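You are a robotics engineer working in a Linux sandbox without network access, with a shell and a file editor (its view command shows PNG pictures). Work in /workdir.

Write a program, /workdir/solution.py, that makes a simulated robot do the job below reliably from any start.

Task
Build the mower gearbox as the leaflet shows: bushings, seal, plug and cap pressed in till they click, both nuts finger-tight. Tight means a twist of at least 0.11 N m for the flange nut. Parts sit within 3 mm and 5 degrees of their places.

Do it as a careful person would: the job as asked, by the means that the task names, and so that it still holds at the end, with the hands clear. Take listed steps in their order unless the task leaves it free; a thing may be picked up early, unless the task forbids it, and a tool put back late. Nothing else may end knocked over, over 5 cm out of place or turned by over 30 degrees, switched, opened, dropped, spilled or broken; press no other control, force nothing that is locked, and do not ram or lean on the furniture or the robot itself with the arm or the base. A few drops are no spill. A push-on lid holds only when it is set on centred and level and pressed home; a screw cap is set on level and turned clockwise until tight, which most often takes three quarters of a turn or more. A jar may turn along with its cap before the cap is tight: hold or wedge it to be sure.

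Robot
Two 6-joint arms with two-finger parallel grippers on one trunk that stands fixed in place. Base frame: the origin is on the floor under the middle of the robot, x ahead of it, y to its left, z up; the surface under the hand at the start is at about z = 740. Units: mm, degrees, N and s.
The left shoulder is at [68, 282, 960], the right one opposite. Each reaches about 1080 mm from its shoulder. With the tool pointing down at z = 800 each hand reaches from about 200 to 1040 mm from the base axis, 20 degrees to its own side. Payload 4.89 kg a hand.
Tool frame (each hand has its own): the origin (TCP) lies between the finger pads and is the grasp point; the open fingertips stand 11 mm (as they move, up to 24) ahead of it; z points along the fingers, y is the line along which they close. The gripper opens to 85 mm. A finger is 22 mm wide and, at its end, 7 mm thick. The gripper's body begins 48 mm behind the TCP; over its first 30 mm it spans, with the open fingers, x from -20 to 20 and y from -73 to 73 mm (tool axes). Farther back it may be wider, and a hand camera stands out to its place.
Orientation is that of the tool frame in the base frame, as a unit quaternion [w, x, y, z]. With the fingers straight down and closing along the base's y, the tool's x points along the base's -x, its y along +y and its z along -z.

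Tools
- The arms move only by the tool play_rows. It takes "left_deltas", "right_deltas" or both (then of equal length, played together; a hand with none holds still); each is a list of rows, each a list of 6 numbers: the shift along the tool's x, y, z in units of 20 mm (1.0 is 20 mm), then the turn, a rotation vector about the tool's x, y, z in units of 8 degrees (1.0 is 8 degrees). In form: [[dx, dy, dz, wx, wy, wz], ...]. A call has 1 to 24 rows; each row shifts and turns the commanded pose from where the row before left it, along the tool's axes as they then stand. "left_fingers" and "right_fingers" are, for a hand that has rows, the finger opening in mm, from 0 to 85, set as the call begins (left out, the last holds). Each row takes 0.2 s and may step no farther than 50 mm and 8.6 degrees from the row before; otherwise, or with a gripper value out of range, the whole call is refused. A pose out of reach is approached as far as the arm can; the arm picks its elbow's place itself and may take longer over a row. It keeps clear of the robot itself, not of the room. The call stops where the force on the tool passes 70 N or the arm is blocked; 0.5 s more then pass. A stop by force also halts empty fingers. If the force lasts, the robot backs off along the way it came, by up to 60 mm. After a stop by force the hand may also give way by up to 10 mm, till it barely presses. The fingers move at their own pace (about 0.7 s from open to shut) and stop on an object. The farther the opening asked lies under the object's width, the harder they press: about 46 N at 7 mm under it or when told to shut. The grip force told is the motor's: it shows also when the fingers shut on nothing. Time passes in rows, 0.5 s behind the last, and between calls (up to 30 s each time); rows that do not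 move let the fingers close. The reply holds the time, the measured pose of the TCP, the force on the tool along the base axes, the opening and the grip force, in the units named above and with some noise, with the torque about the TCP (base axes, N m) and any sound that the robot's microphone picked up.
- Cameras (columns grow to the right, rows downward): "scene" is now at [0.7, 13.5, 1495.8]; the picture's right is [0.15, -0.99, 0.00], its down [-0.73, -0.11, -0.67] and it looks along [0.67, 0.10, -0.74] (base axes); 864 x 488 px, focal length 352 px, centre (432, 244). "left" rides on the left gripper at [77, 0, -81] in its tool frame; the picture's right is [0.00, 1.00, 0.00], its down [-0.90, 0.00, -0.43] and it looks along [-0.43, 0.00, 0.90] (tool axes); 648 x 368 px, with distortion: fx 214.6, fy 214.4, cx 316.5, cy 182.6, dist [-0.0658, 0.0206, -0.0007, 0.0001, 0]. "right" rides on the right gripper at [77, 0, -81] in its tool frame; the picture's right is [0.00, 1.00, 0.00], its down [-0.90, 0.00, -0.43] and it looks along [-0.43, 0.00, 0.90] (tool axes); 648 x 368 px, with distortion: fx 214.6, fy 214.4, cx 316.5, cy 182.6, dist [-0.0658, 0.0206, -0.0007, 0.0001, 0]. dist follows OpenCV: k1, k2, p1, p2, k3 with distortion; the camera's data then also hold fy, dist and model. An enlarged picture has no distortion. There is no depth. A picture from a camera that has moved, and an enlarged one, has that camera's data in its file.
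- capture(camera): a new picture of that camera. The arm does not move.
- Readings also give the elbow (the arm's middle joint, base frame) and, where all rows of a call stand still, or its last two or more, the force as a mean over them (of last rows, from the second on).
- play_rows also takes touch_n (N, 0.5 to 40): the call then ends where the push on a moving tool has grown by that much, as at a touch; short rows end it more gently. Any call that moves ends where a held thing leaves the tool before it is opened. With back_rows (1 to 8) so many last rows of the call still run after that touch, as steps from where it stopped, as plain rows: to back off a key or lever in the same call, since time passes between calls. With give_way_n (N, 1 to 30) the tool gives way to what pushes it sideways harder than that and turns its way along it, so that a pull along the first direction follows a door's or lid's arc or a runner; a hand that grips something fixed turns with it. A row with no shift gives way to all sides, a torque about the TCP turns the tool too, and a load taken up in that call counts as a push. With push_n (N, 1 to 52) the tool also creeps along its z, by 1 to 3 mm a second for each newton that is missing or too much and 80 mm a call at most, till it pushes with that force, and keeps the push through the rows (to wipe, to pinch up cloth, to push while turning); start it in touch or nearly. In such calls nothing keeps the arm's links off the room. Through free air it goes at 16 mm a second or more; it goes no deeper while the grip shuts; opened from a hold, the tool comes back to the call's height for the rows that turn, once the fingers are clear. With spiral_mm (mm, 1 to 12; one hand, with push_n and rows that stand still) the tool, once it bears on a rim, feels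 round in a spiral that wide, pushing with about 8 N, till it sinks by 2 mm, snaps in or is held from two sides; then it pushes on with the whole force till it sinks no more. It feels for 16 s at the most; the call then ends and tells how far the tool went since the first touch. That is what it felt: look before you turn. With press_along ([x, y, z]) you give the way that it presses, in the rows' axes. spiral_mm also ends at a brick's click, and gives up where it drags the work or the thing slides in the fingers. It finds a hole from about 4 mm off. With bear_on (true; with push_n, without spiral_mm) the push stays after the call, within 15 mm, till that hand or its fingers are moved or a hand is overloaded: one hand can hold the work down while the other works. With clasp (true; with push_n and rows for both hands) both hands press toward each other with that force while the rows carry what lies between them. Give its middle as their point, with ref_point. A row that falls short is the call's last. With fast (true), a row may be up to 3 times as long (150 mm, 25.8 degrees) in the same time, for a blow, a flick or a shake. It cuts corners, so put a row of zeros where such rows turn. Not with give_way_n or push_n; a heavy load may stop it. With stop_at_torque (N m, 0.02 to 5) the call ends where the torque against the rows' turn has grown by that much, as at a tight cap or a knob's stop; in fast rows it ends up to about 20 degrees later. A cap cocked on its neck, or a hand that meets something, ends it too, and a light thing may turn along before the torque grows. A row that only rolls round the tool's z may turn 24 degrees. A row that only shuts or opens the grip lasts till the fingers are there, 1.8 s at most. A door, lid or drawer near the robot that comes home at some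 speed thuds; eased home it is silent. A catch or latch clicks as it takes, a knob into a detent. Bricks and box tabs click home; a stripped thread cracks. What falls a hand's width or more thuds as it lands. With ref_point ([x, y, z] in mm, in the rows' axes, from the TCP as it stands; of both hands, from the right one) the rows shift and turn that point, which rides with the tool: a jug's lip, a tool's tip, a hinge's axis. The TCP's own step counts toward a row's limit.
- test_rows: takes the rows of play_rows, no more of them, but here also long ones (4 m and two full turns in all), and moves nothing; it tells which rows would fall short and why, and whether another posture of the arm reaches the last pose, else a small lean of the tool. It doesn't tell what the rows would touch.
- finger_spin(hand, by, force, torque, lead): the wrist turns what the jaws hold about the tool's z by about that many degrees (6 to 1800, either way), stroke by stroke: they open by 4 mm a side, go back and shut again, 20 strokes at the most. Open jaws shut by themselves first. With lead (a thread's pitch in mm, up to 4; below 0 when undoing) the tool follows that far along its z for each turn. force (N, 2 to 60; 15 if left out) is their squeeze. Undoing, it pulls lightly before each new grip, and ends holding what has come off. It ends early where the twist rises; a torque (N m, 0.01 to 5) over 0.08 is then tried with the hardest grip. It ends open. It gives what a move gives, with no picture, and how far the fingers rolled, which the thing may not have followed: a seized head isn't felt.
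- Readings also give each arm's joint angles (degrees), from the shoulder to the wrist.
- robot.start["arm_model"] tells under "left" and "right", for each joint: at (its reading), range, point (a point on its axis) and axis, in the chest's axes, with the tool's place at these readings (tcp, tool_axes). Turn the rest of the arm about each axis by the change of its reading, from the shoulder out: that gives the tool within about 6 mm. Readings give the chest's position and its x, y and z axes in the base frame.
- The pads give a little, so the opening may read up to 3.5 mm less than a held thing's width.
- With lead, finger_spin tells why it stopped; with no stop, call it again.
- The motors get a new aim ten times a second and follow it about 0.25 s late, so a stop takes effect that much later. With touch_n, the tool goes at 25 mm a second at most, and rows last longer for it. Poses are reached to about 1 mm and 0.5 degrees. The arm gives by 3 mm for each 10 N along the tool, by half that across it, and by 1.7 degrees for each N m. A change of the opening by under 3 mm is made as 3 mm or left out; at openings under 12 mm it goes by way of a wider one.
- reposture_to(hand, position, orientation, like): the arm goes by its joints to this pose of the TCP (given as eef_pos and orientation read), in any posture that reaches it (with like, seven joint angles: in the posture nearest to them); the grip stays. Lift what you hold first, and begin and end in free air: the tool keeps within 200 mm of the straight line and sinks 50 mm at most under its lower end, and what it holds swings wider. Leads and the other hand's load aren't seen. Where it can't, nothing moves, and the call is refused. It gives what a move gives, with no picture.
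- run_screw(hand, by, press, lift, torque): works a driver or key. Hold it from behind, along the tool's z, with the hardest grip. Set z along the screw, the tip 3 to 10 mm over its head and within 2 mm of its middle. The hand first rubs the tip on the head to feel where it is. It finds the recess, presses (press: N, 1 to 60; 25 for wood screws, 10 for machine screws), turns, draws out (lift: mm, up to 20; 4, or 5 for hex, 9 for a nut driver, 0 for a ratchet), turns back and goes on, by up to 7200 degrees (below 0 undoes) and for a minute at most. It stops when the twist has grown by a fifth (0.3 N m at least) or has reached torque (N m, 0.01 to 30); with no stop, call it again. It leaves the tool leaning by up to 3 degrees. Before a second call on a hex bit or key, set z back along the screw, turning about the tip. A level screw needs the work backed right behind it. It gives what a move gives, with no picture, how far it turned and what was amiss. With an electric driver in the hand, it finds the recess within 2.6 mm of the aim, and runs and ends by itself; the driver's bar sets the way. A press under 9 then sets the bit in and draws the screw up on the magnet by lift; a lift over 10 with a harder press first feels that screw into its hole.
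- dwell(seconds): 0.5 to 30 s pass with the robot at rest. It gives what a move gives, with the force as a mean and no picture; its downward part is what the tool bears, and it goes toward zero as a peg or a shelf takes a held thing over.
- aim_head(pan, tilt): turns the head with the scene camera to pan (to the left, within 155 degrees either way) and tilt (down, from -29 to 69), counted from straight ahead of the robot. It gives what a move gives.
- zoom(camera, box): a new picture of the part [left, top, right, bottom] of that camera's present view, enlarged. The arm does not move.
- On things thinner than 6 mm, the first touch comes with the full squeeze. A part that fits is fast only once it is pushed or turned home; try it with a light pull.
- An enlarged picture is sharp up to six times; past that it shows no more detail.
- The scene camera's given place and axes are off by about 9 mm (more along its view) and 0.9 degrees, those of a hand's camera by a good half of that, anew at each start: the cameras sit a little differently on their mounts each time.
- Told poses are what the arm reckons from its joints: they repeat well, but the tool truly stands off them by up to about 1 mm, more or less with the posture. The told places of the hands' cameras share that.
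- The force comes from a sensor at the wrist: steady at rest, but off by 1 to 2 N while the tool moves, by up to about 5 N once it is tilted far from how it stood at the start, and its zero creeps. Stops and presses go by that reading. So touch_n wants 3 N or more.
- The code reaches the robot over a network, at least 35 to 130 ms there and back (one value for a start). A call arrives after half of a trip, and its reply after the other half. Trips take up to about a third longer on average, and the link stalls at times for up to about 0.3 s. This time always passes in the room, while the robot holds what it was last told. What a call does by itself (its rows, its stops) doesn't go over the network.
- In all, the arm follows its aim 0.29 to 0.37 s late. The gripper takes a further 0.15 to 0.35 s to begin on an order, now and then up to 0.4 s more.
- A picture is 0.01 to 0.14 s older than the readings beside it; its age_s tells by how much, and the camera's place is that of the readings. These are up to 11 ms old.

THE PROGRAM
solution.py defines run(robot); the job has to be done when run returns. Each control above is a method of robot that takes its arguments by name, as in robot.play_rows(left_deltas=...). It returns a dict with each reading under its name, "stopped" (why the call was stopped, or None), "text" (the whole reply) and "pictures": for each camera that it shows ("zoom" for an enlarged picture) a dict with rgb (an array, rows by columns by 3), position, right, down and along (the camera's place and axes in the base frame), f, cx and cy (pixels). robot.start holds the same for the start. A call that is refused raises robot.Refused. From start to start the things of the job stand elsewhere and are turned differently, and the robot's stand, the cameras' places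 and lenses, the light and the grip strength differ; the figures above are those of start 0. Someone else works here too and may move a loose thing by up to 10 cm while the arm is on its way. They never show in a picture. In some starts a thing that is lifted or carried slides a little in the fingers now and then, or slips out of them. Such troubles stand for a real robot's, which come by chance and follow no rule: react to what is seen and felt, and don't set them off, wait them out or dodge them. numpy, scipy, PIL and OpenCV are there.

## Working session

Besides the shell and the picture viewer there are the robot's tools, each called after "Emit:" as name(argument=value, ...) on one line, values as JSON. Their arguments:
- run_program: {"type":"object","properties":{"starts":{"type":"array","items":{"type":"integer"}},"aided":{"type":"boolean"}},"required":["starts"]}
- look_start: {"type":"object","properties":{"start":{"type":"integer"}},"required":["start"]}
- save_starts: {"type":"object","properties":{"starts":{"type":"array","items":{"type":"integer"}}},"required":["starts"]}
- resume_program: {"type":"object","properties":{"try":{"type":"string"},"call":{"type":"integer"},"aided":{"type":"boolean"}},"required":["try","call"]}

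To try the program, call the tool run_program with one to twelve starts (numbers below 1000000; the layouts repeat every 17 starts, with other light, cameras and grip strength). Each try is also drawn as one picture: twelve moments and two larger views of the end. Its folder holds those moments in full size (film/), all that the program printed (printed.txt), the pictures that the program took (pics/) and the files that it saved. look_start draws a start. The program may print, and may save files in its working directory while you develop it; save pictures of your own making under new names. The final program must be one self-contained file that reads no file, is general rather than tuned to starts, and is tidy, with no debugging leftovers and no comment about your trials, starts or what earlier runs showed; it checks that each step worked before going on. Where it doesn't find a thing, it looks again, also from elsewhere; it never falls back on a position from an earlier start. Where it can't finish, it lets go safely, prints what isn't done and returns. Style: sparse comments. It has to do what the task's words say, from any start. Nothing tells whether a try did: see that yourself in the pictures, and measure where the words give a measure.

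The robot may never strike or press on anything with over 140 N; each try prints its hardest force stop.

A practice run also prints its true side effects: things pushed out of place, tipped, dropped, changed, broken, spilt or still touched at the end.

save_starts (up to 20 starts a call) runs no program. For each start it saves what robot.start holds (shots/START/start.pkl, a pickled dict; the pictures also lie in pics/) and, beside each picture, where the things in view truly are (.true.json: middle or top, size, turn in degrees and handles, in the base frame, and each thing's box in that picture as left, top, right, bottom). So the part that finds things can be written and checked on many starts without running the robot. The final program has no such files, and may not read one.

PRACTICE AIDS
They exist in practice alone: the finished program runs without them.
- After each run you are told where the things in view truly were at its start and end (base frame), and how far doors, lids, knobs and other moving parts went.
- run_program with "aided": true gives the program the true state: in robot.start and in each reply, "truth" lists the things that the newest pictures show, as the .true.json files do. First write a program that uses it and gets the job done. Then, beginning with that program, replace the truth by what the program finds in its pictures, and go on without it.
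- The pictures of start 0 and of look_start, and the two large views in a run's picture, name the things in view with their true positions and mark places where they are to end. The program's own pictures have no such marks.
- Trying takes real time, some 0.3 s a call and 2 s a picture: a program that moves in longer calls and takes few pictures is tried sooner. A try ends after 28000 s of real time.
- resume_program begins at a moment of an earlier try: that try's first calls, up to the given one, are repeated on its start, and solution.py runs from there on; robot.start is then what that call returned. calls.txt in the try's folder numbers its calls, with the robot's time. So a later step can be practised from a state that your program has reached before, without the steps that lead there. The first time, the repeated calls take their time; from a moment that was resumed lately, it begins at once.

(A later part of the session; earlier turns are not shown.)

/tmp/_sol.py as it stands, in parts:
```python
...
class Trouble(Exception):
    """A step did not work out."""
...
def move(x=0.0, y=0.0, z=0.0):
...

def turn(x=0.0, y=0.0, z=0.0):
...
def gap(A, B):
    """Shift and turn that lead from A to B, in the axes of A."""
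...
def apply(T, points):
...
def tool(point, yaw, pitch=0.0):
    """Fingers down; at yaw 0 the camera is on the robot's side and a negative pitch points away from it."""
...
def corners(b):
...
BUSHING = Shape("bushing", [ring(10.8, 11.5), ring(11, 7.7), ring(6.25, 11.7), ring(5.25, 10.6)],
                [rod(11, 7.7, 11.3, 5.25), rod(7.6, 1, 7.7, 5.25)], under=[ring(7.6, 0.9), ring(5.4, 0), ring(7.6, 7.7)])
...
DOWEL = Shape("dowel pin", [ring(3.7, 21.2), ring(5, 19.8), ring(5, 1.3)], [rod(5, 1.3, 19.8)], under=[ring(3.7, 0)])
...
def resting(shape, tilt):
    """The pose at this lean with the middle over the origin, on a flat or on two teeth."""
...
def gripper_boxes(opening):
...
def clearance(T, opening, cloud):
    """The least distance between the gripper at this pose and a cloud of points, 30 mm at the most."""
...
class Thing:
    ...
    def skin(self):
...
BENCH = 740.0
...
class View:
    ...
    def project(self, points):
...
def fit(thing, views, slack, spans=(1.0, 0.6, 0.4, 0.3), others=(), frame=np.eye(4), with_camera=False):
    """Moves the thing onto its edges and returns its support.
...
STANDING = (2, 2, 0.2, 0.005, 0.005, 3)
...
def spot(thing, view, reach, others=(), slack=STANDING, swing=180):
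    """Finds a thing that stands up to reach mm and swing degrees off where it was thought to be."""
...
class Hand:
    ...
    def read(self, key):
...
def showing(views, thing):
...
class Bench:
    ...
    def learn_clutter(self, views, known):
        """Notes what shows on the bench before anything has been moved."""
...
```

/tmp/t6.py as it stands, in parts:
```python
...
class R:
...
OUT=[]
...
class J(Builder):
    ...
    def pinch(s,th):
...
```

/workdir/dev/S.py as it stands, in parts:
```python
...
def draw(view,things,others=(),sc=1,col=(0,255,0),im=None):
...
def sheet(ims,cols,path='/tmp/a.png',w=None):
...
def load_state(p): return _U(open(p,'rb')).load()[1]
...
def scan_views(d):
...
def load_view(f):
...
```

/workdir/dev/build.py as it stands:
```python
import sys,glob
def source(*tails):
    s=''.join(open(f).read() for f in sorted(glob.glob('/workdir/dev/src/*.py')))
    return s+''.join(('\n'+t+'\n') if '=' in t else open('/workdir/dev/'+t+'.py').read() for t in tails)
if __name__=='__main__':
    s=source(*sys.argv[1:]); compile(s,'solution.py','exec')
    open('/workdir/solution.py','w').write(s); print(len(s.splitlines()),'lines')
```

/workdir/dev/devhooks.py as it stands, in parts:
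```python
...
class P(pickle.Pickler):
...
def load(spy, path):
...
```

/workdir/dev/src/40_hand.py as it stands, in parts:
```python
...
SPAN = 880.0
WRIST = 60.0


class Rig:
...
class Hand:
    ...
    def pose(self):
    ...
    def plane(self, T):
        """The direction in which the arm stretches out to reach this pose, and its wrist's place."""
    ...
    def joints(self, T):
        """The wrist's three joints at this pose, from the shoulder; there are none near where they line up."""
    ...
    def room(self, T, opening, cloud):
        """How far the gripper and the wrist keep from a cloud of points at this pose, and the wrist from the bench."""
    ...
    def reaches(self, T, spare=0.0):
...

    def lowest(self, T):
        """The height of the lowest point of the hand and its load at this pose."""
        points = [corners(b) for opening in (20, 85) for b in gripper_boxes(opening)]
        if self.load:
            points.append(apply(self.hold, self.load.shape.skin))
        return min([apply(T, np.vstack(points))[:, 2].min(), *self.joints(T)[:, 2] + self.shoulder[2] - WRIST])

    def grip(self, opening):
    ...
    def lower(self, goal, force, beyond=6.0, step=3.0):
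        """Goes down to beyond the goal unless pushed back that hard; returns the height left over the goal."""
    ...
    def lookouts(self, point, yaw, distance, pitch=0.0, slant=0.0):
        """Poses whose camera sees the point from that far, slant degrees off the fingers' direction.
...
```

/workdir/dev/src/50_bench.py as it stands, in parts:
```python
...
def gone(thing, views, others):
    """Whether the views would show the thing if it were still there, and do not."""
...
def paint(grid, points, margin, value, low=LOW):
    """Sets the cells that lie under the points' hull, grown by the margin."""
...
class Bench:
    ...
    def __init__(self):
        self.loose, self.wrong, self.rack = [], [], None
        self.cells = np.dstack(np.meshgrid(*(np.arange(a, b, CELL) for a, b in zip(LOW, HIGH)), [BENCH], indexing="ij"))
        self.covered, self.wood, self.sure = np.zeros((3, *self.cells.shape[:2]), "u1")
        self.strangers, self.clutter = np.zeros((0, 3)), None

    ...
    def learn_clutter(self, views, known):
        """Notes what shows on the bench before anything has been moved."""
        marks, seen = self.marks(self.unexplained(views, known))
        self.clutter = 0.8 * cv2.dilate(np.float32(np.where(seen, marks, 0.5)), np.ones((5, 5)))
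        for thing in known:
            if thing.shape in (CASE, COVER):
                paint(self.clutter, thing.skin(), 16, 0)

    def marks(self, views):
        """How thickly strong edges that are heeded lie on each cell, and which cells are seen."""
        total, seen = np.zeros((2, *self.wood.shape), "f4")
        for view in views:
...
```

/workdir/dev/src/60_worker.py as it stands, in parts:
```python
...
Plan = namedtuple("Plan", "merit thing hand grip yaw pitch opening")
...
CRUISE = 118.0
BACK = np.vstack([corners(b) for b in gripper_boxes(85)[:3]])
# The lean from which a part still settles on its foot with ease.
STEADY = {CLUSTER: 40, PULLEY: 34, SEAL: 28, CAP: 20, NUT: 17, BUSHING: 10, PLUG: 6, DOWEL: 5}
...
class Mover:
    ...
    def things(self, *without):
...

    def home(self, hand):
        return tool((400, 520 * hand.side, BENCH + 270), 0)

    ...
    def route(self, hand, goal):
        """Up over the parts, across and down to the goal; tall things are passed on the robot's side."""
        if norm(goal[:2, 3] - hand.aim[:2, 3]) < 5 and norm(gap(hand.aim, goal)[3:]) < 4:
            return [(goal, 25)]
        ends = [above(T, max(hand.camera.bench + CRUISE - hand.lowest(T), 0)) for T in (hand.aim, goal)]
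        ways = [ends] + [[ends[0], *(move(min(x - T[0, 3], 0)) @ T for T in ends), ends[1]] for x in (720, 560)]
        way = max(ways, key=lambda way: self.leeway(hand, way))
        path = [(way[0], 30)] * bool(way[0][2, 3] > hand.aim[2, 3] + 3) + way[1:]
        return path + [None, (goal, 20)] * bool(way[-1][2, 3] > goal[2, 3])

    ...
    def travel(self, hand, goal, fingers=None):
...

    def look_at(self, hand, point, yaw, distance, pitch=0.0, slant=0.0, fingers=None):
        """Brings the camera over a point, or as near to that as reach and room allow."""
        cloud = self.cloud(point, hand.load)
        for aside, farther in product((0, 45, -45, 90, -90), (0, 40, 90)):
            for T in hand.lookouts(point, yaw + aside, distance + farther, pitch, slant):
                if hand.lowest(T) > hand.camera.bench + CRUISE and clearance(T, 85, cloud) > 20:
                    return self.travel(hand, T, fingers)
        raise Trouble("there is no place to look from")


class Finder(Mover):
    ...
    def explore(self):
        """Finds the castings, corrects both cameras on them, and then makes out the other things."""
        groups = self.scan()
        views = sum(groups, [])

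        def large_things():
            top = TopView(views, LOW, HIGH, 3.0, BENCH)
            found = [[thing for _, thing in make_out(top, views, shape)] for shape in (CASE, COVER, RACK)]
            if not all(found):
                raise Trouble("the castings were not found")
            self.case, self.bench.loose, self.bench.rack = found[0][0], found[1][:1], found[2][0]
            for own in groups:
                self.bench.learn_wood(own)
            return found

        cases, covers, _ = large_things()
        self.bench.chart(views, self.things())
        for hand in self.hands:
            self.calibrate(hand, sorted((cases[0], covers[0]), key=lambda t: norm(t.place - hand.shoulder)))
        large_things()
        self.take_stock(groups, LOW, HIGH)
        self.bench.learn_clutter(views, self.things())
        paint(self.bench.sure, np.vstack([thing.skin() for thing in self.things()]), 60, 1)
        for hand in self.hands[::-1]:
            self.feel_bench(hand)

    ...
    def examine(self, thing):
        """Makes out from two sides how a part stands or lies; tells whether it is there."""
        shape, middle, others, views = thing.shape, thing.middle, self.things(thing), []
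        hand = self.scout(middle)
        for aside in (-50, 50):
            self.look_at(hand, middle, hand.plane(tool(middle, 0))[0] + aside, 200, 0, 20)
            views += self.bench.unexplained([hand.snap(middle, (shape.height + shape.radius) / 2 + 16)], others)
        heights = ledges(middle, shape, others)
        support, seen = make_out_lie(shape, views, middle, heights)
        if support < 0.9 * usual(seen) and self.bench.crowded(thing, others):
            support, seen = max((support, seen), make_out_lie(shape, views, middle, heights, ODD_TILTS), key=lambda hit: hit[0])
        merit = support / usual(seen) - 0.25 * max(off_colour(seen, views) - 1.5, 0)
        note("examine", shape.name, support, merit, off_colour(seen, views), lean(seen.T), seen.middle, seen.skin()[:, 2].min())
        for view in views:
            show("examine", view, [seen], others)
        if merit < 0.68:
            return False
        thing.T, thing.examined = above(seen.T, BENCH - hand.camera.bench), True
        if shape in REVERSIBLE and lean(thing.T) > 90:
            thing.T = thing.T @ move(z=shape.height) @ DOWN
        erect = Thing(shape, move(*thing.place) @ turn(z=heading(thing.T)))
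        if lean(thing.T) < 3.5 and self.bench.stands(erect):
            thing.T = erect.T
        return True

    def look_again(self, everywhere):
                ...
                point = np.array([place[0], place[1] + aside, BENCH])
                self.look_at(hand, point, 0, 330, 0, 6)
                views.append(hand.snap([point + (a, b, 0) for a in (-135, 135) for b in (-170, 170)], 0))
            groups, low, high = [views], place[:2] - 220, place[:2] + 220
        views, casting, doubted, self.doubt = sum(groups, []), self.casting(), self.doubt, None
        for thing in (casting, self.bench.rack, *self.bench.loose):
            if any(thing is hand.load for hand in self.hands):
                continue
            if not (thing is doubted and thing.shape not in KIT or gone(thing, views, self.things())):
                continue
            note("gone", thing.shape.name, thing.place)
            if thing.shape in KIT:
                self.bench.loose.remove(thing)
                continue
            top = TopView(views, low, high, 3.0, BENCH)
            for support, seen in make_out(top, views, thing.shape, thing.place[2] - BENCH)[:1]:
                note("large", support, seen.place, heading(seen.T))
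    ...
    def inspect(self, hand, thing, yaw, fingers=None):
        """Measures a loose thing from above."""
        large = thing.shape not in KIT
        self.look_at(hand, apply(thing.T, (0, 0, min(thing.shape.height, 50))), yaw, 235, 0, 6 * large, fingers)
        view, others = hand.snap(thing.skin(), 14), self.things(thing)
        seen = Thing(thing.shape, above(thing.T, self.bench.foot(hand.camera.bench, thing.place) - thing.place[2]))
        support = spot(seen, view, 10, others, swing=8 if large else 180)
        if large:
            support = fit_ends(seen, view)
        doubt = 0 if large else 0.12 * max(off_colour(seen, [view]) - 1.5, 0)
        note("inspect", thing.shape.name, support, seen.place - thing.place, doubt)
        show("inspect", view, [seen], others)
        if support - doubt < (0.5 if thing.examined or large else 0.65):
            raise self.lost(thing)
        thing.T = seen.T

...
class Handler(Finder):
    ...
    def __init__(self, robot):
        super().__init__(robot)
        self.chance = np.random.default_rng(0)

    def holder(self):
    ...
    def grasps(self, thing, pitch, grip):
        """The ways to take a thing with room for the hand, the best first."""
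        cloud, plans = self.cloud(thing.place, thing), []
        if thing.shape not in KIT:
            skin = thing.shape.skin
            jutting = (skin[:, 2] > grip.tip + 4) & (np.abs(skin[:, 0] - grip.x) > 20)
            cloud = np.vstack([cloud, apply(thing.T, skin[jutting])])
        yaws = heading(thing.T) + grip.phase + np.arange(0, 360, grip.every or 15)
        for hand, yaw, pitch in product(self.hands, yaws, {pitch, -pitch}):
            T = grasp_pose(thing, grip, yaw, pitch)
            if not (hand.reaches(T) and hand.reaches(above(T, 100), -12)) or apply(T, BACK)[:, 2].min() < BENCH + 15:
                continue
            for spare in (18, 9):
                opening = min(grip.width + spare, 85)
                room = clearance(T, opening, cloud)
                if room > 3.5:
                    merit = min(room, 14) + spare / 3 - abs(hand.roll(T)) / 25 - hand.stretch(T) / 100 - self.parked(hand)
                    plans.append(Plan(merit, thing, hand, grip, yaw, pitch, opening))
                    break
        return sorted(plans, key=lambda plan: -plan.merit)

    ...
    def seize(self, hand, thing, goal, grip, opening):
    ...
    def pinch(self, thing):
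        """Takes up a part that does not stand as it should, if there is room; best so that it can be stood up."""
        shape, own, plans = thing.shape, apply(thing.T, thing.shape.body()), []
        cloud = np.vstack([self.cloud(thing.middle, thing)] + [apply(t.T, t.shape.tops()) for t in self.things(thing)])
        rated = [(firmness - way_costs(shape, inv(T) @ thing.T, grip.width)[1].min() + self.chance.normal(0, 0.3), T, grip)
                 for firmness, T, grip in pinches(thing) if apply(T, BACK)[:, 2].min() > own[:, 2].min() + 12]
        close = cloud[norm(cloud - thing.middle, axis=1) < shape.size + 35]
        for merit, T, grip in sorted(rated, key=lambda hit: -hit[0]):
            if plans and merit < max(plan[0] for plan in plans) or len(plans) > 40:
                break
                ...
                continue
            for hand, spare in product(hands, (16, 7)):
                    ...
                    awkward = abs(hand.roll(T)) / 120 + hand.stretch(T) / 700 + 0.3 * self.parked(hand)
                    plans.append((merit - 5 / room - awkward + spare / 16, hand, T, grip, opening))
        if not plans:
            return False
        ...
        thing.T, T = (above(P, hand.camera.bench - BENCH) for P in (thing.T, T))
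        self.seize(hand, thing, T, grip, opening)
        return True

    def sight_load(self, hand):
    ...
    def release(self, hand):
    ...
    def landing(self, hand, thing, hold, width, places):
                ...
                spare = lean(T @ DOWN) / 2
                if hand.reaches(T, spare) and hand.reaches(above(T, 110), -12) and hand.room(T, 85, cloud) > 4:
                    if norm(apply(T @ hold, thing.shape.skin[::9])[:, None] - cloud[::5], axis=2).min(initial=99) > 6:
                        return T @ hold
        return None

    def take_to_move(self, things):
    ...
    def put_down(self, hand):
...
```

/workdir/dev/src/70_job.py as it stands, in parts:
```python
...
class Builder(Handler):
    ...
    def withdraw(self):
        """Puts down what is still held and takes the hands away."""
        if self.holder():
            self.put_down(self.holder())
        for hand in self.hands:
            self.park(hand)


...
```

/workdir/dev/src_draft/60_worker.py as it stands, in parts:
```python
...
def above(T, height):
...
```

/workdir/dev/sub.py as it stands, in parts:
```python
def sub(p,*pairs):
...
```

View /tmp/a.png

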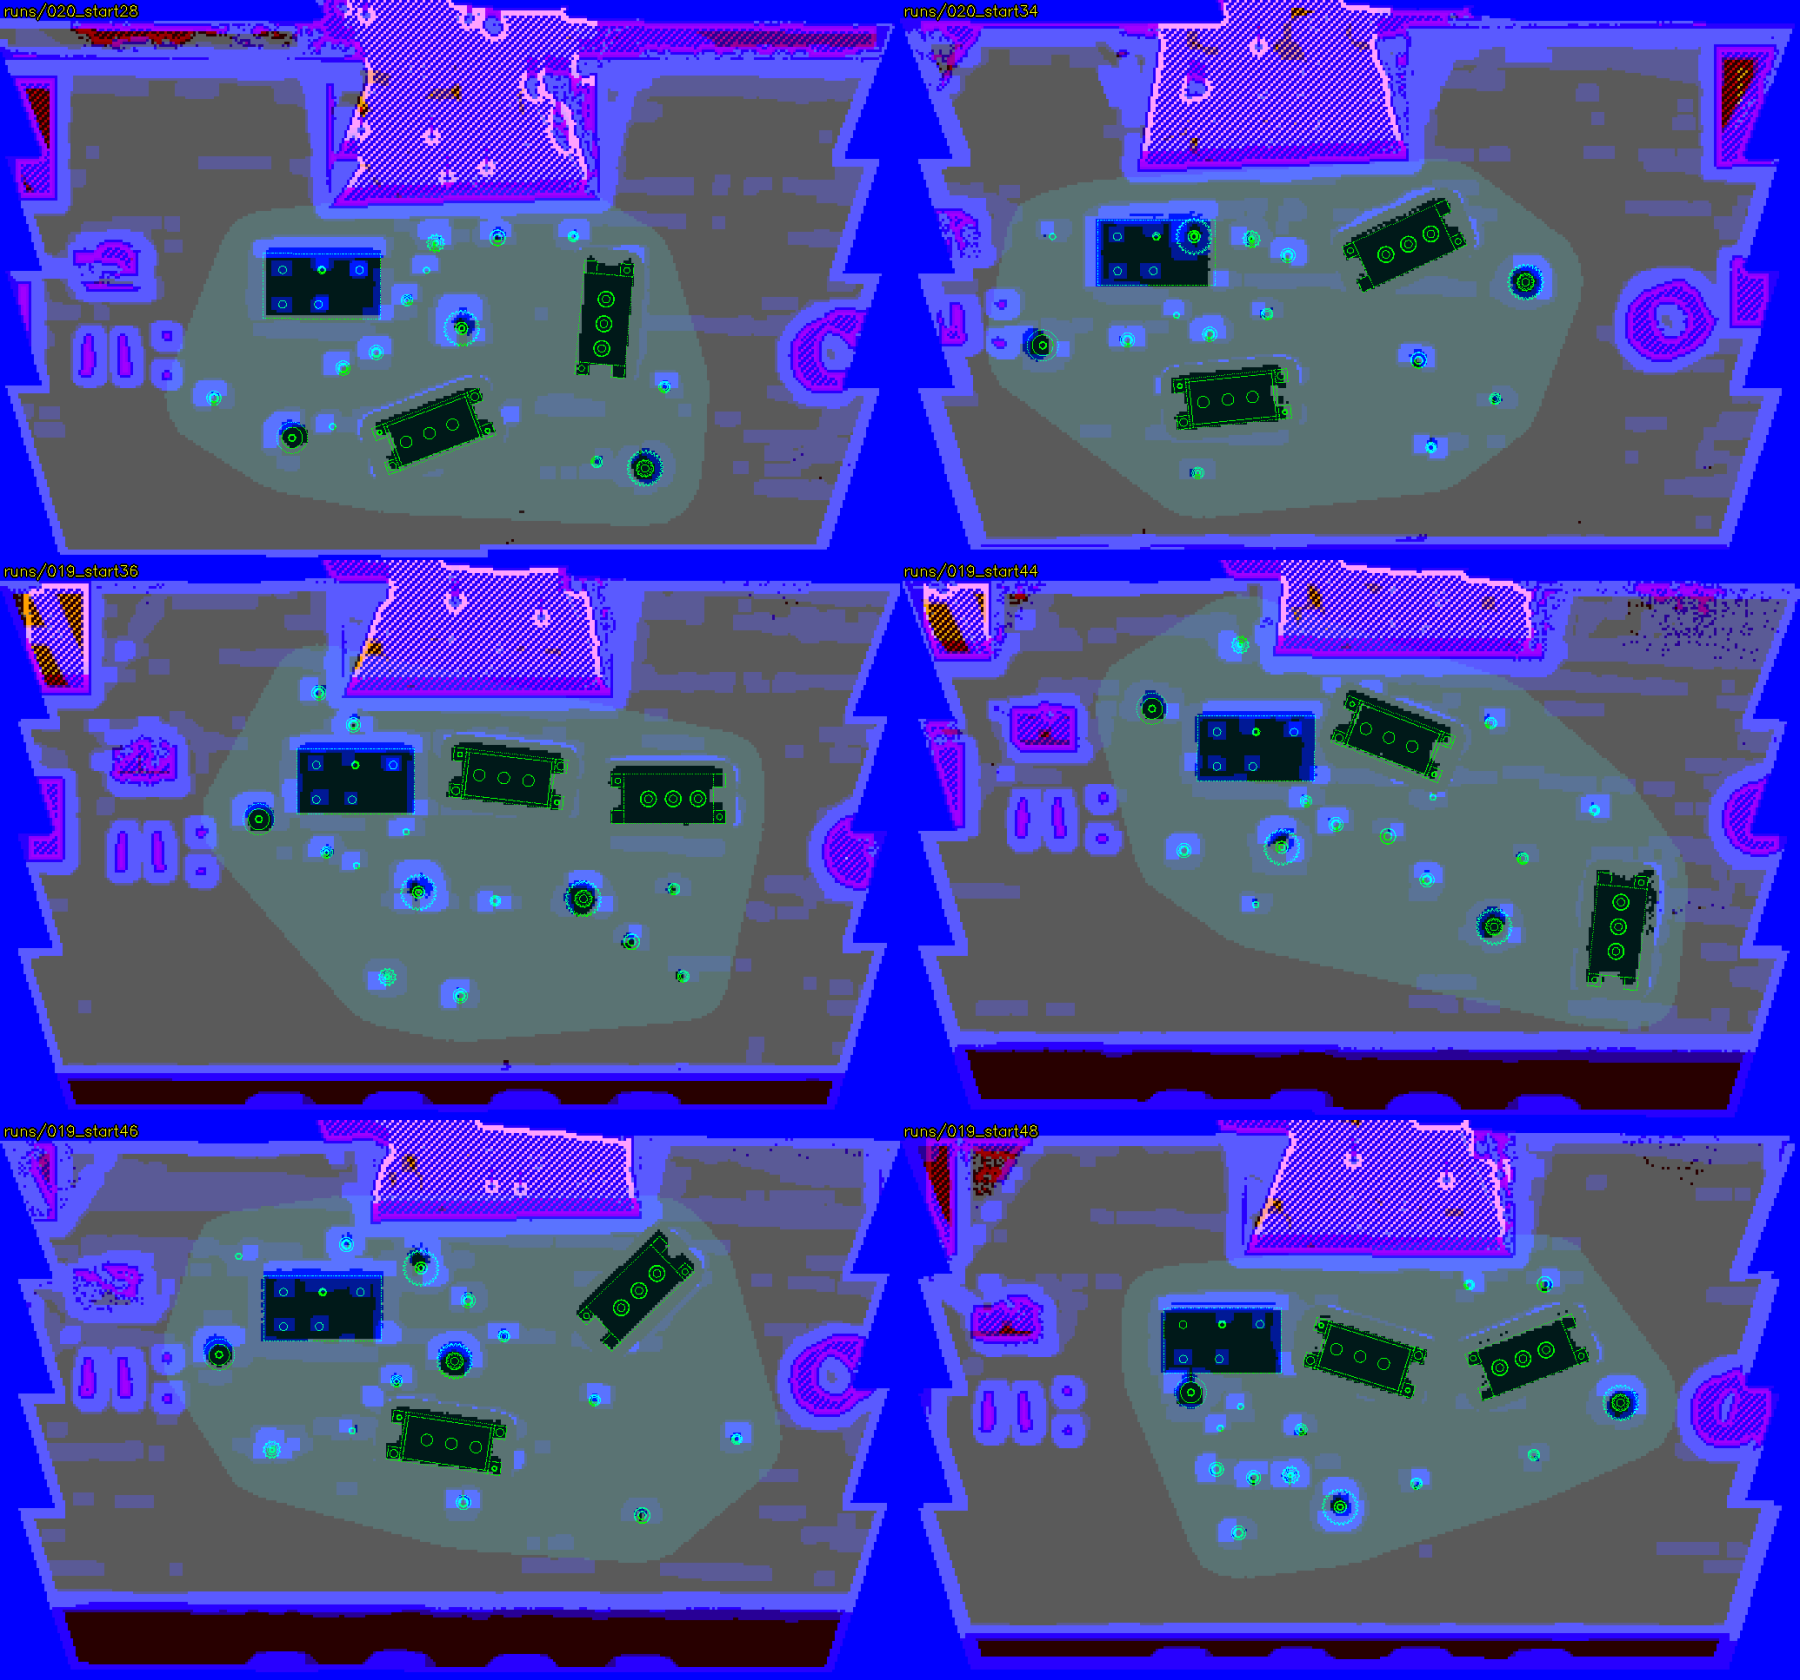

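```bash
cd /workdir; grep -n "gone\|EXAM\|view .* wide\|put down\|=== state\|TROUBLE" runs/020_start28/log.txt | cut -c1-170 | head -70
```

```text
39:=== state -1 at call 57
40:=== state 0 at call 57
58:      TROUBLE injected slip
62:      view 3 wide
63:      view 4 wide
81:EXAM bushing False lean=67 [863.32  60.09 749.6 ] true=[]
87:EXAM bushing True lean=68 [833.37 261.82 749.79] true=[([834.0, 261.0, 749.0], 67)]
99:      put down bushing [641.83 148.25 740.48] 3.01 57.16
116:EXAM bushing True lean=0 [642.17 147.93 746.51] true=[([642.0, 147.0, 746.0], 0)]
118:=== state 1 at call 96
136:      TROUBLE injected slip
140:      view 17 wide
141:      view 18 wide
159:EXAM pulley True lean=0 [855.41 283.62 747.83] true=[]
162:=== state 2 at call 114
181:      TROUBLE injected slip
185:      gone bushing [642.17 147.93 740.66]
186:      view 24 wide
187:      view 25 wide
233:EXAM cluster gear True lean=0 [636.14 -76.53 756.02] true=[]
240:EXAM bushing True lean=0 [642.17 147.8  746.43] true=[]
243:=== state 3 at call 138
262:      TROUBLE injected slip
266:      view 33 wide
267:      view 34 wide
293:EXAM vent plug True lean=68 [ 578.57 -112.98  748.23] true=[]
305:      put down vent plug [546.02 -68.01 741.41] 0.14 44.06
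321:EXAM vent plug True lean=0 [546.55 -66.34 749.22] true=[]
323:=== state 4 at call 173
341:      TROUBLE injected slip
345:      view 45 wide
346:      view 46 wide
372:EXAM oil seal True lean=0 [464.55 -58.05 744.05] true=[]
375:=== state 5 at call 191
394:      TROUBLE injected slip
398:      gone bushing [642.17 147.8  740.58]
399:      view 52 wide
400:      view 53 wide
436:EXAM bushing True lean=0 [642.29 147.86 746.52] true=[]
442:EXAM dowel pin False lean=90 [647.31 158.64 745.21] true=[]
448:EXAM dowel pin True lean=90 [737.74 437.67 745.39] true=[]
452:      TROUBLE a move ended early: stopped in row 14 (left hand): the force on the tool passed its limit at 70 N (the readings are from after the stop); the commanded 
456:      TROUBLE a move ended early: stopped in row 10 (left hand): the force on the tool passed its limit at 70 N (the readings are from after the stop); the commanded 
461:      TROUBLE a move ended early: stopped in row 4 (left hand): the force on the tool passed its limit at 70 N (the readings are from after the stop); the commanded p
465:      TROUBLE a move ended early: stopped in row 11 (left hand): the force on the tool passed its limit at 70 N (the readings are from after the stop); the commanded 
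467:=== state 6 at call 226
485:      TROUBLE injected slip
489:      view 63 wide
490:      view 64 wide
536:EXAM bushing True lean=0 [559.58 432.12 746.52] true=[]
542:EXAM dowel pin False lean=90 [548.34 137.91 745.2 ] true=[]
548:EXAM dowel pin False lean=0 [630.36 714.13 750.81] true=[]
554:EXAM dowel pin False lean=90 [543.52 152.26 757.2 ] true=[]
560:EXAM dowel pin False lean=90 [472.32 158.78 745.2 ] true=[]
```

```bash
cd /workdir; cat > /tmp/c4.py <<'E'
exec(open('/workdir/dev/S.py').read())
ims=[]
for f in (24,25,52,53):
    v,_,others=load_view('runs/020_start28/v/%03d_wide.pkl'%f)
    t=Thing(BUSHING,move(642.17,147.93,740.66))
    if not showing([v],t): print(f,'not shown'); continue
    a=Thing(BUSHING,t.T); s=fit(a,[v],STANDING,(2.5,1.5,1.2,1),others)
    b=Thing(BUSHING,t.T); s2=spot(b,v,6,others)
    print(f,s,gap(t.T,a.T),s2,gap(t.T,b.T),v.K[0,0]/norm(v.eye-t.place),v.camera.bench)
    u=np.int32(v.project(t.middle)); im=draw(v,[t],others,4); x,y=np.maximum(u*4-150,0); ims.append(im[y:y+300,x:x+300])
sheet(ims,4,w=300)
E
python3 /tmp/c4.py
```

```text
24 not shown
25 0.9026339474436423 [0.85 1.44 0.01 0.   0.   0.  ] 0.9026873067760998 [0.87 1.47 0.01 0.   0.   0.  ] 1.0671539137690866 741.4
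52 0.8533277836126925 [-0.24  0.64 -0.   -0.   -0.    0.  ] 0.8533445491009448 [-0.25  0.66  0.   -0.   -0.    0.  ] 0.9711913817228586 740.2
53 not shown
```

View /tmp/a.png

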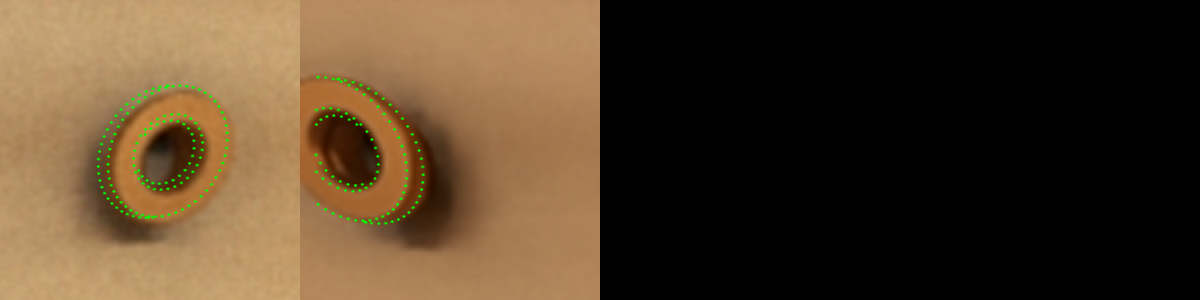

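```bash
cd /workdir; cat > /tmp/e.py <<'E'
exec(open('/workdir/dev/sub.py').read())
sub('40_hand.py',
('''    def lowest(self, T):
        """The height of the lowest point of the hand and its load at this pose."""
        points = [corners(b) for opening in (20, 85) for b in gripper_boxes(opening)]
        if self.load:
            points.append(apply(self.hold, self.load.shape.skin))
        return min([apply(T, np.vstack(points))[:, 2].min(), *self.joints(T)[:, 2] + self.shoulder[2] - WRIST])
''','''    def lowest(self, T, droop=0.0):
        """The height of the lowest point of the hand and its load; its back and wrist count as lower by droop."""
        points = [corners(b) for opening in (20, 85) for b in gripper_boxes(opening)]
        if self.load:
            points.append(apply(self.hold, self.load.shape.skin))
        back = min([apply(T, BACK)[:, 2].min(), *self.joints(T)[:, 2] + self.shoulder[2] - WRIST])
        return min(apply(T, np.vstack(points))[:, 2].min(), back - droop)
'''),
("WRIST = 60.0\n","WRIST = 60.0\nBACK = np.vstack([corners(b) for b in gripper_boxes(85)[:3]])\n"))
sub('50_bench.py',
("self.strangers, self.clutter = np.zeros((0, 3)), None","self.strangers, self.spikes, self.clutter = np.zeros((0, 3)), np.zeros((0, 3)), None"),
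('''        """Notes what shows on the bench before anything has been moved."""
''','''        """Notes what shows before anything has been moved; what shows outside the kit's area may be thin and tall."""
'''),
('''                paint(self.clutter, thing.skin(), 16, 0)
''','''                paint(self.clutter, thing.skin(), 16, 0)
        paint(self.sure, np.vstack([thing.skin() for thing in known]), 60, 1)
        foreign = (self.clutter > 0.15) & (self.sure == 0) & (self.cells[..., 0] > 500)
        self.spikes = np.vstack([self.cells[::3, ::3][foreign[::3, ::3]] + (0, 0, z) for z in range(10, 170, 25)])
'''))
sub('60_worker.py',
("BACK = np.vstack([corners(b) for b in gripper_boxes(85)[:3]])\n",""),
("        paint(self.bench.sure, np.vstack([thing.skin() for thing in self.things()]), 60, 1)\n",""),
("CRUISE - hand.lowest(T), 0)) for T in (hand.aim, goal)]","CRUISE - hand.lowest(T, 55), 0)) for T in (hand.aim, goal)]"),
("gone(thing, views, self.things())","gone(thing, views, self.things(thing))"),
('''    def home(self, hand):''','''    def venture(self, hand, T, opening):
        """A cost, from 0 to 6, for reaching in among things whose height is not known."""
        spikes = self.bench.spikes[norm(self.bench.spikes[:, :2] - T[:2, 3], axis=1) < 320]
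        return np.clip(4 - hand.room(T, opening, spikes), 0, 18) / 3

    def home(self, hand):'''),
('''    def look_at(self, hand, point, yaw, distance, pitch=0.0, slant=0.0, fingers=None):
        """Brings the camera over a point, or as near to that as reach and room allow."""
        cloud = self.cloud(point, hand.load)
        for aside, farther in product((0, 45, -45, 90, -90), (0, 40, 90)):
            for T in hand.lookouts(point, yaw + aside, distance + farther, pitch, slant):
                if hand.lowest(T) > hand.camera.bench + CRUISE and clearance(T, 85, cloud) > 20:
                    return self.travel(hand, T, fingers)
        raise Trouble("there is no place to look from")
''','''    def lookout(self, hand, point, yaw, distance, pitch=0.0, slant=0.0):
        """A pose with the camera over a point, or as near to that as reach and room allow."""
        cloud = self.cloud(point, hand.load)
        for aside, farther in product((0, 45, -45, 90, -90), (0, 40, 90)):
            for T in hand.lookouts(point, yaw + aside, distance + farther, pitch, slant):
                if hand.lowest(T) > hand.camera.bench + CRUISE and clearance(T, 85, cloud) > 20:
                    return T
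        return None

    def look_at(self, hand, *how, fingers=None):
        T = self.lookout(hand, *how)
        if T is None:
            raise Trouble("there is no place to look from")
        self.travel(hand, T, fingers)
'''),
("yaw, 235, 0, 6 * large, fingers)","yaw, 235, 0, 6 * large, fingers=fingers)"),
('''            self.look_at(hand, middle, hand.plane(tool(middle, 0))[0] + aside, 200, 0, 20)
''','''            T = self.lookout(hand, middle, hand.plane(tool(middle, 0))[0] + aside, 200, 0, 20)
            if T is None:
                return False
            self.travel(hand, T)
'''),
("        self.chance = np.random.default_rng(0)\n","        self.chance, self.missed = np.random.default_rng(0), []\n"),
('''                    plans.append(Plan(merit, thing, hand, grip, yaw, pitch, opening))
''','''                    plans.append(Plan(merit - 2 * self.venture(hand, T, opening), thing, hand, grip, yaw, pitch, opening))
'''),
('''                    plans.append((merit - 5 / room - awkward + spare / 16, hand, T, grip, opening))
''','''                    awkward += 2 * sum(norm(gap(P, T)[:3]) < 30 and P[:3, 2] @ T[:3, 2] > 0.95 for P in self.missed)
                    plans.append((merit - 5 / room - awkward - self.venture(hand, T, opening) + spare / 16, hand, T, grip, opening))
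'''),
("or len(plans) > 40:","or len(plans) > 120:"),
('''        self.seize(hand, thing, T, grip, opening)
        return True
''','''        self.missed.append(T)
        self.seize(hand, thing, T, grip, opening)
        self.missed.pop()
        return True
'''),
('''                if hand.reaches(T, spare) and hand.reaches(above(T, 110), -12) and hand.room(T, 85, cloud) > 4:
                    if norm(apply(T @ hold, thing.shape.skin[::9])[:, None] - cloud[::5], axis=2).min(initial=99) > 6:
                        return T @ hold
''','''                if hand.reaches(T, spare) and hand.reaches(above(T, 110), -12) and hand.room(T, 85, cloud) > 4:
                    free = norm(apply(T @ hold, thing.shape.skin[::9])[:, None] - cloud[::5], axis=2).min(initial=99)
                    if free > 6 and not self.venture(hand, T, 85):
                        return T @ hold
'''))
sub('70_job.py',
('''        """Puts down what is still held and takes the hands away."""
        if self.holder():
            self.put_down(self.holder())
        for hand in self.hands:
''','''        """Puts down what is still held, if need be on whatever is under it, and takes the hands away."""
        hand = self.holder()
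        if hand:
            with suppress(Trouble):
                self.put_down(hand)
            if hand.load:
                hand.lower(above(hand.pose, BENCH - hand.lowest(hand.pose)), 5, 0, 5)
                self.release(hand)
        for hand in self.hands:
'''))
E
python3 /tmp/e.py; cat /tmp/t6.py | head -50; grep -n "look_at(" dev/src/*.py
```

```text
import sys; sys.path.insert(0,'/workdir/dev')
from falls import *
import S,os
F=falls(); sel=[int(a) for a in sys.argv[1:] if a.isdigit()]
POSES=pickle.load(open('/tmp/poses.pkl','rb')) if os.path.exists('/tmp/poses.pkl') else {}
class R:
    def __init__(s,n): s.start=pickle.load(open(f'/workdir/shots/{n%17}/start.pkl','rb'))
OUT=[]
S.note=lambda *a:0
class J(Builder):
    def seize(s,hand,thing,T,grip,opening):
        hand.load,hand.grasp,hand.hold=thing,grip,inv(T)@thing.T; s.bench.loose.remove(thing); hand.aim=T
        ax=abs(hand.hold[1,2]); OUT.append(f"{hand.name[0]} p{-gap(turn(z=heading(T@DOWN))@DOWN,T)[4]*-1:.0f} w{grip.width:.0f}+{opening-grip.width:.0f} z{grip.tip:.0f} ay{ax:.1f}")
    def put_down(s,hand):
        thing=hand.load; T=s.landing(hand,thing,hand.hold,hand.grasp.width,s.places_for(thing))
        if T is None: raise Trouble('no landing')
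        G=T@inv(hand.hold); hov=hand.camera.bench-hand.lowest(G); L=lean(T); sh=thing.shape
        if sh in REVERSIBLE: L=min(L,180-L)
        OUT.append(f"-> p{gap(turn(z=heading(G@DOWN))@DOWN,G)[4]:.0f} lean{L:.0f} hov{hov:.1f} |")
        hand.load=None; s.bench.loose.append(thing); m=apply(T,(0,0,sh.height/2))
        if L<=1.4*STEADY.get(sh,1.5): thing.T=move(*m[:2],740)
        else: thing.T=move(*m[:2],740)@turn(z=bearing(T[:,2]))@resting(sh,min(RESTS[sh],key=lambda r:abs(r-L)))
    def pinch(s,th):
        if '-d' in sys.argv:
            cloud=s.cloud(th.middle,th); print('at',th.middle,round(lean(th.T)),round(bearing(th.T[:,2])),'near',round(norm(cloud-th.middle,axis=1).min()))
            L=sorted([(f-way_costs(th.shape,inv(T)@th.T,g.width)[1].min(),T,g) for f,T,g in pinches(th)],key=lambda h:-h[0]); seen=set()
            for m,T,g in L:
                key=round(gap(turn(z=heading(T@DOWN))@DOWN,T)[4]),round(heading(T@DOWN))
                if key in seen or len(seen)>5: continue
                seen.add(key); print('   ',round(m,1),key,[(int(h.reaches(T)),int(h.reaches(above(T,110),-12)),round(h.roll(T)),round(h.stretch(T)),round(float(h.room(T,32,cloud)))) for h in s.hands])
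        return super().pinch(th)
    def take_to_move(s,things): raise Trouble('would move '+things[0].shape.name)
for k,f in enumerate(F):
    if not f['near'] or (sel and k not in sel) or ('-e' in sys.argv and k%2) or ('-o' in sys.argv and not k%2): continue
    vs=[load_view(p) for p in f['near']]; others=vs[0][2]; vs=[v[0] for v in vs]; tr=f['true']; c=np.array(tr['centre'],float)
    if k not in POSES: POSES[k]=above(make_out_lie(f['shape'],vs,c,(0,8,16,24) if k==21 else (0,))[1].T,740-vs[0].camera.bench); pickle.dump(POSES,open('/tmp/poses.pkl','wb'))
    if '-p' in sys.argv: continue
    old=load_state(f['dir']+'/state_-1.pkl'); job=J(R(int(f['dir'].split('start')[1]))); job.bench=old.bench; job.case=old.case
    th=Thing(f['shape'],POSES[k]); job.bench.loose=[t for t in others if t.shape not in (CASE,RACK)]+[th]
    OUT.clear(); t0=time.time()
    try: job.set_right(th)
    except Trouble as t: OUT.append('<<<< '+str(t))
    print(k,f['name'][:6],tr['tilt'],*OUT,'%.0fs'%(time.time()-t0),flush=True)
dev/src/60_worker.py:161:    def look_at(self, hand, *how, fingers=None):
dev/src/60_worker.py:204:                self.look_at(hand, thing.middle, base + yaw, *how)
dev/src/60_worker.py:310:                self.look_at(hand, point, 0, 330, 0, 6)
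dev/src/60_worker.py:343:        self.look_at(hand, apply(thing.T, (0, 0, min(thing.shape.height, 50))), yaw, 235, 0, 6 * large, fingers=fingers)
dev/src/70_job.py:207:            self.look_at(hand, apply(thing.T, (0, 0, seat.shape.height)), heading(hand.aim @ DOWN) + aside, 180, 0, 18)
```

```bash
cd /workdir; python3 - <<'E'
s=open('/tmp/t6.py').read()
s=s.replace("job.case=old.case\n","job.case=old.case\n    G=scan_views(f['dir'])\n    for g,h in zip(G,old.hands):\n        for v in g: v.camera=h.camera\n    job.bench.learn_clutter(sum(G,[]),job.things())\n")
open('/tmp/t6.py','w').write(s)
E
python3 /tmp/t6.py -e > /tmp/o1 2>&1 & python3 /tmp/t6.py -o > /tmp/o2 2>&1; wait; sort -n /tmp/o1 /tmp/o2 | cut -c1-200
cat > /tmp/c5.py <<'E'
exec(open('/tmp/t6.py').read().split('for k,f in enumerate(F)')[0])
d='/workdir/runs/020_start28'; old=load_state(d+'/state_6.pkl'); first=load_state(d+'/state_-1.pkl'); job=J(R(28)); job.bench=old.bench; job.case=old.case
G=scan_views(d)
for g,h in zip(G,old.hands):
    for v in g: v.camera=h.camera
job.bench.learn_clutter(sum(G,[]),first.things())
for a in (20,60,100,140):
    th=Thing(DOWEL,move(737.7,437.7,740)@turn(z=a)@resting(DOWEL,90)); job.bench.loose.append(th); OUT.clear(); t0=time.time()
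    job.pinch(th); h=job.holder(); print(a,OUT,h.aim[:3,2],job.venture(h,h.aim,26),time.time()-t0); h.load=None
E
python3 /tmp/c5.py
```

```text
0 oil se 90 <<<< would move cover 3s
2 flange 101 r p48 w16+16 z11 ay0.0 -> p-44 lean9 hov0.5 | 1s
3 dowel  90 l p48 w10+16 z16 ay0.0 -> p-42 lean0 hov0.0 | 1s
4 output 113 l p-40 w10+16 z64 ay0.0 -> p73 lean0 hov0.0 | 3s
5 bushin 180 r p56 w15+16 z2 ay0.0 -> p-40 lean84 hov3.5 | l p-24 w22+16 z10 ay0.0 -> p40 lean3 hov0.0 | 2s
6 idler  90 l p40 w10+16 z23 ay0.0 -> p-50 lean0 hov0.0 | 1s
7 bushin 67 r p-40 w22+16 z9 ay0.0 -> p24 lean3 hov0.0 | 2s
8 cluste 122 r p48 w55+16 z6 ay0.0 -> p-41 lean33 hov0.0 | 3s
9 pulley 13 l p8 w48+16 z7 ay0.0 -> p2 lean6 hov2.3 | 1s
10 vent p 90 r p48 w16+16 z13 ay0.0 -> p-42 lean0 hov0.0 | 1s
11 bushin 180 r p56 w22+16 z8 ay0.0 -> p-43 lean81 hov1.9 | r p32 w22+16 z9 ay0.0 -> p-35 lean0 hov0.8 | 1s
12 input  99 l p48 w15+16 z41 ay0.0 -> p-51 lean0 hov0.0 | 4s
13 flange 101 l p8 w18+16 z1 ay0.0 -> p9 lean102 hov0.0 | l p-24 w18+16 z1 ay0.0 -> p59 lean18 hov1.3 | 3s
14 vent p 68 l p24 w16+16 z13 ay0.0 -> p-44 lean0 hov0.0 | 2s
15 output 47 l p32 w55+16 z31 ay0.0 -> p-15 lean0 hov0.0 | 6s
16 bushin 67 l p-40 w22+16 z9 ay0.0 -> p24 lean3 hov0.0 | 2s
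17 idler  90 l p40 w10+16 z23 ay0.0 -> p-50 lean0 hov0.0 | 1s
18 bushin 67 r p32 w22+16 z11 ay0.0 -> p-35 lean0 hov0.0 | 14s
20 dowel  90 l p-40 w10+16 z17 ay0.0 -> p50 lean0 hov0.0 | 0s
21 input  105 l p56 w15+16 z41 ay0.0 -> p-49 lean0 hov0.0 | 4s
22 dowel  90 l p-40 w10+16 z4 ay0.0 -> p50 lean0 hov0.0 | 1s
23 pulley 90 l p40 w48+16 z9 ay0.0 -> p-38 lean12 hov2.0 | 2s
24 cluste 180 l p24 w55+16 z5 ay0.0 -> p-33 lean123 hov0.0 | l p40 w55+16 z5 ay0.0 -> p-44 lean39 hov0.0 | 11s
25 idler  90 r p40 w10+16 z35 ay0.0 -> p-50 lean0 hov0.0 | 1s
26 oil se 90 r p40 w24+16 z5 ay0.0 -> p-41 lean9 hov0.1 | 1s
27 input  99 r p48 w15+16 z41 ay0.0 -> p-51 lean0 hov0.0 | 2s
28 flange 101 r p8 w18+16 z1 ay0.0 -> p7 lean102 hov0.0 | l p48 w16+16 z11 ay0.0 -> p-44 lean9 hov0.5 | 2s
29 vent p 90 r p-40 w16+16 z13 ay0.0 -> p50 lean0 hov0.0 | 1s
30 dowel  90 r p-24 w10+16 z19 ay0.0 -> p63 lean3 hov0.0 | 0s
38 idler  0 l p0 w10+16 z39 ay0.0 -> p1 lean0 hov0.0 | 9s
39 dowel  90 l p48 w10+16 z16 ay0.0 -> p-42 lean0 hov0.0 | 1s
41 vent p 90 l p48 w16+16 z13 ay0.0 -> p-42 lean0 hov0.0 | 1s
42 flange 101 l p-24 w13+16 z6 ay0.9 -> p-25 lean101 hov0.0 | r p56 w16+16 z11 ay0.0 -> p-39 lean6 hov0.3 | 2s
43 output 113 l p8 w10+16 z67 ay0.0 -> p-57 lean48 hov0.0 | r p40 w55+16 z30 ay0.0 -> p-7 lean0 hov0.0 | 13s
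44 bushin 180 l p56 w15+16 z2 ay0.0 -> p-40 lean84 hov1.5 | r p32 w22+16 z9 ay0.0 -> p-35 lean0 hov0.0 | 2s
52 input  99 l p-32 w27+16 z21 ay0.0 -> p67 lean0 hov0.0 | 2s
53 bushin 180 l p56 w15+16 z2 ay0.0 -> p-40 lean84 hov1.5 | r p24 w22+16 z9 ay0.0 -> p-40 lean3 hov0.8 | 3s
54 bushin 180 l p56 w15+16 z2 ay0.0 -> p-40 lean84 hov1.5 | r p40 w22+16 z9 ay0.0 -> p-27 lean0 hov0.0 | 2s
55 oil se 90 l p-32 w24+16 z5 ay0.0 -> p40 lean18 hov0.0 | 2s
57 output 113 l p32 w55+16 z29 ay0.0 -> p-33 lean48 hov0.0 | r p8 w55+16 z30 ay0.0 -> p-39 lean0 hov0.0 | 11s
58 dowel  90 l p-40 w10+16 z17 ay0.0 -> p50 lean0 hov0.0 | 0s
59 bushin 180 l p-40 w15+16 z2 ay0.0 -> p59 lean81 hov6.2 | r p-24 w22+16 z10 ay0.0 -> p40 lean3 hov0.0 | 3s
60 cluste 123 r p24 w42+16 z5 ay0.4 -> p-55 lean53 hov0.0 | 3s
61 dowel  90 l p-40 w10+16 z17 ay0.0 -> p50 lean0 hov0.0 | 1s
62 idler  90 l p-40 w10+16 z34 ay0.0 -> p50 lean0 hov-0.0 | 1s
64 vent p 180 r p48 w16+16 z10 ay0.0 -> p-42 lean90 hov1.3 | l p48 w16+16 z13 ay0.0 -> p-42 lean0 hov0.0 | 4s
20 ['l p-40 w10+16 z4 ay0.0'] [ 0.6   0.22 -0.77] 3.656462460387322 0.7999091148376465
60 ['l p-40 w10+16 z5 ay0.0'] [ 0.32  0.56 -0.77] 0.0 0.45159316062927246
100 ['l p48 w10+16 z5 ay0.0'] [-0.13  0.73 -0.67] 0.0 0.5910248756408691
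140 ['l p-40 w10+16 z4 ay0.0'] [-0.49  0.41 -0.77] 0.0 0.7880539894104004
```

```bash
cd /workdir; grep -H -B6 "dropped " runs/01[4-9]*/log.txt | grep -E "left the|leaves|no longer|dropped |held thing" | sed -e 's/; the commanded.*//' | cut -c6-250 | head -70
```

```text
018_start19/log.txt-#135 t=242.1 r=907  left=16 [570.1, 69.2, 913.1] F[-1.1, -0.5, 0.0] w5.9 heard: thud | stopped in row 10 (left hand): the held thing left the tool
018_start19/log.txt-      TROUBLE a move ended early: stopped in row 10 (left hand): the held thing left the tool
018_start19/log.txt:      dropped input shaft [570.06  69.11 856.11]
018_start19/log.txt-#257 t=426.9 r=1660  right=24 [755.4, -221.6, 888.4] F[0.4, 0.1, 0.2] w66.1 heard: thud | stopped in row 9 (right hand): the held thing left the tool
018_start19/log.txt-      TROUBLE a move ended early: stopped in row 9 (right hand): the held thing left the tool
018_start19/log.txt:      dropped cover [ 755.36 -221.71  858.9 ]
018_start23/log.txt-#249 t=399.8 r=1537  right=22 [526.1, 45.3, 886.3] F[0.2, 0.7, -0.8] w4.1 heard: thud | stopped in row 9 (right hand): the held thing left the tool
018_start23/log.txt-      TROUBLE a move ended early: stopped in row 9 (right hand): the held thing left the tool
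018_start23/log.txt:      dropped flange nut [526.36  45.46 859.03]
018_start25/log.txt-#224 t=351.8 r=1395  left=10 [760.8, 317.5, 894.4] F[0.2, 0.2, -0.2] w0.0 stopped in row 5 (left hand): the held thing left the tool
018_start25/log.txt-      TROUBLE a move ended early: stopped in row 5 (left hand): the held thing left the tool
018_start25/log.txt:      dropped dowel pin [761.07 317.57 857.5 ]
018_start27/log.txt-#173 t=301.3 r=1180  right=13 [625.7, -152.3, 890.5] F[-0.4, 0.1, -1.0] w16.4 stopped in row 4 (right hand): the held thing left the tool
018_start27/log.txt-      TROUBLE a move ended early: stopped in row 4 (right hand): the held thing left the tool
018_start27/log.txt:      dropped cluster gear [ 625.99 -152.2   851.9 ]
019_start42/log.txt-#267 t=399.9 r=1395  right=20 [736.1, 3.2, 888.9] F[0.8, -0.9, 0.0] w66.4 stopped in row 7 (right hand): the held thing left the tool
019_start42/log.txt-      TROUBLE a move ended early: stopped in row 7 (right hand): the held thing left the tool
019_start42/log.txt:      dropped cover [736.     3.64 859.59]
019_start46/log.txt-#373 t=937.6 r=5034  left=17 [779.9, 141.5, 885.0] F[0.2, 0.3, 0.1] w8.1 stopped in row 6 (left hand): the held thing left the tool
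019_start46/log.txt-      TROUBLE a move ended early: stopped in row 6 (left hand): the held thing left the tool
019_start46/log.txt:      dropped push cap [780.21 141.27 858.69]
019_start48/log.txt-#66 t=117.0 r=371  right=15 [812.9, 40.4, 881.4] F[-0.1, -0.1, -0.1] w66.3 stopped in row 6 (right hand): the held thing left the tool
019_start48/log.txt-      TROUBLE a move ended early: stopped in row 6 (right hand): the held thing left the tool
019_start48/log.txt:      dropped case [812.9   40.54 861.91]
019_start48/log.txt-#257 t=422.1 r=1439  left=8 [724.3, 74.3, 819.0] F[-0.5, 0.2, 1.1] w0.0 stopped in row 8 (left hand): the held thing left the tool
019_start48/log.txt-      TROUBLE a move ended early: stopped in row 8 (left hand): the held thing left the tool
019_start48/log.txt:      dropped dowel pin [724.37  74.3  782.19]
```

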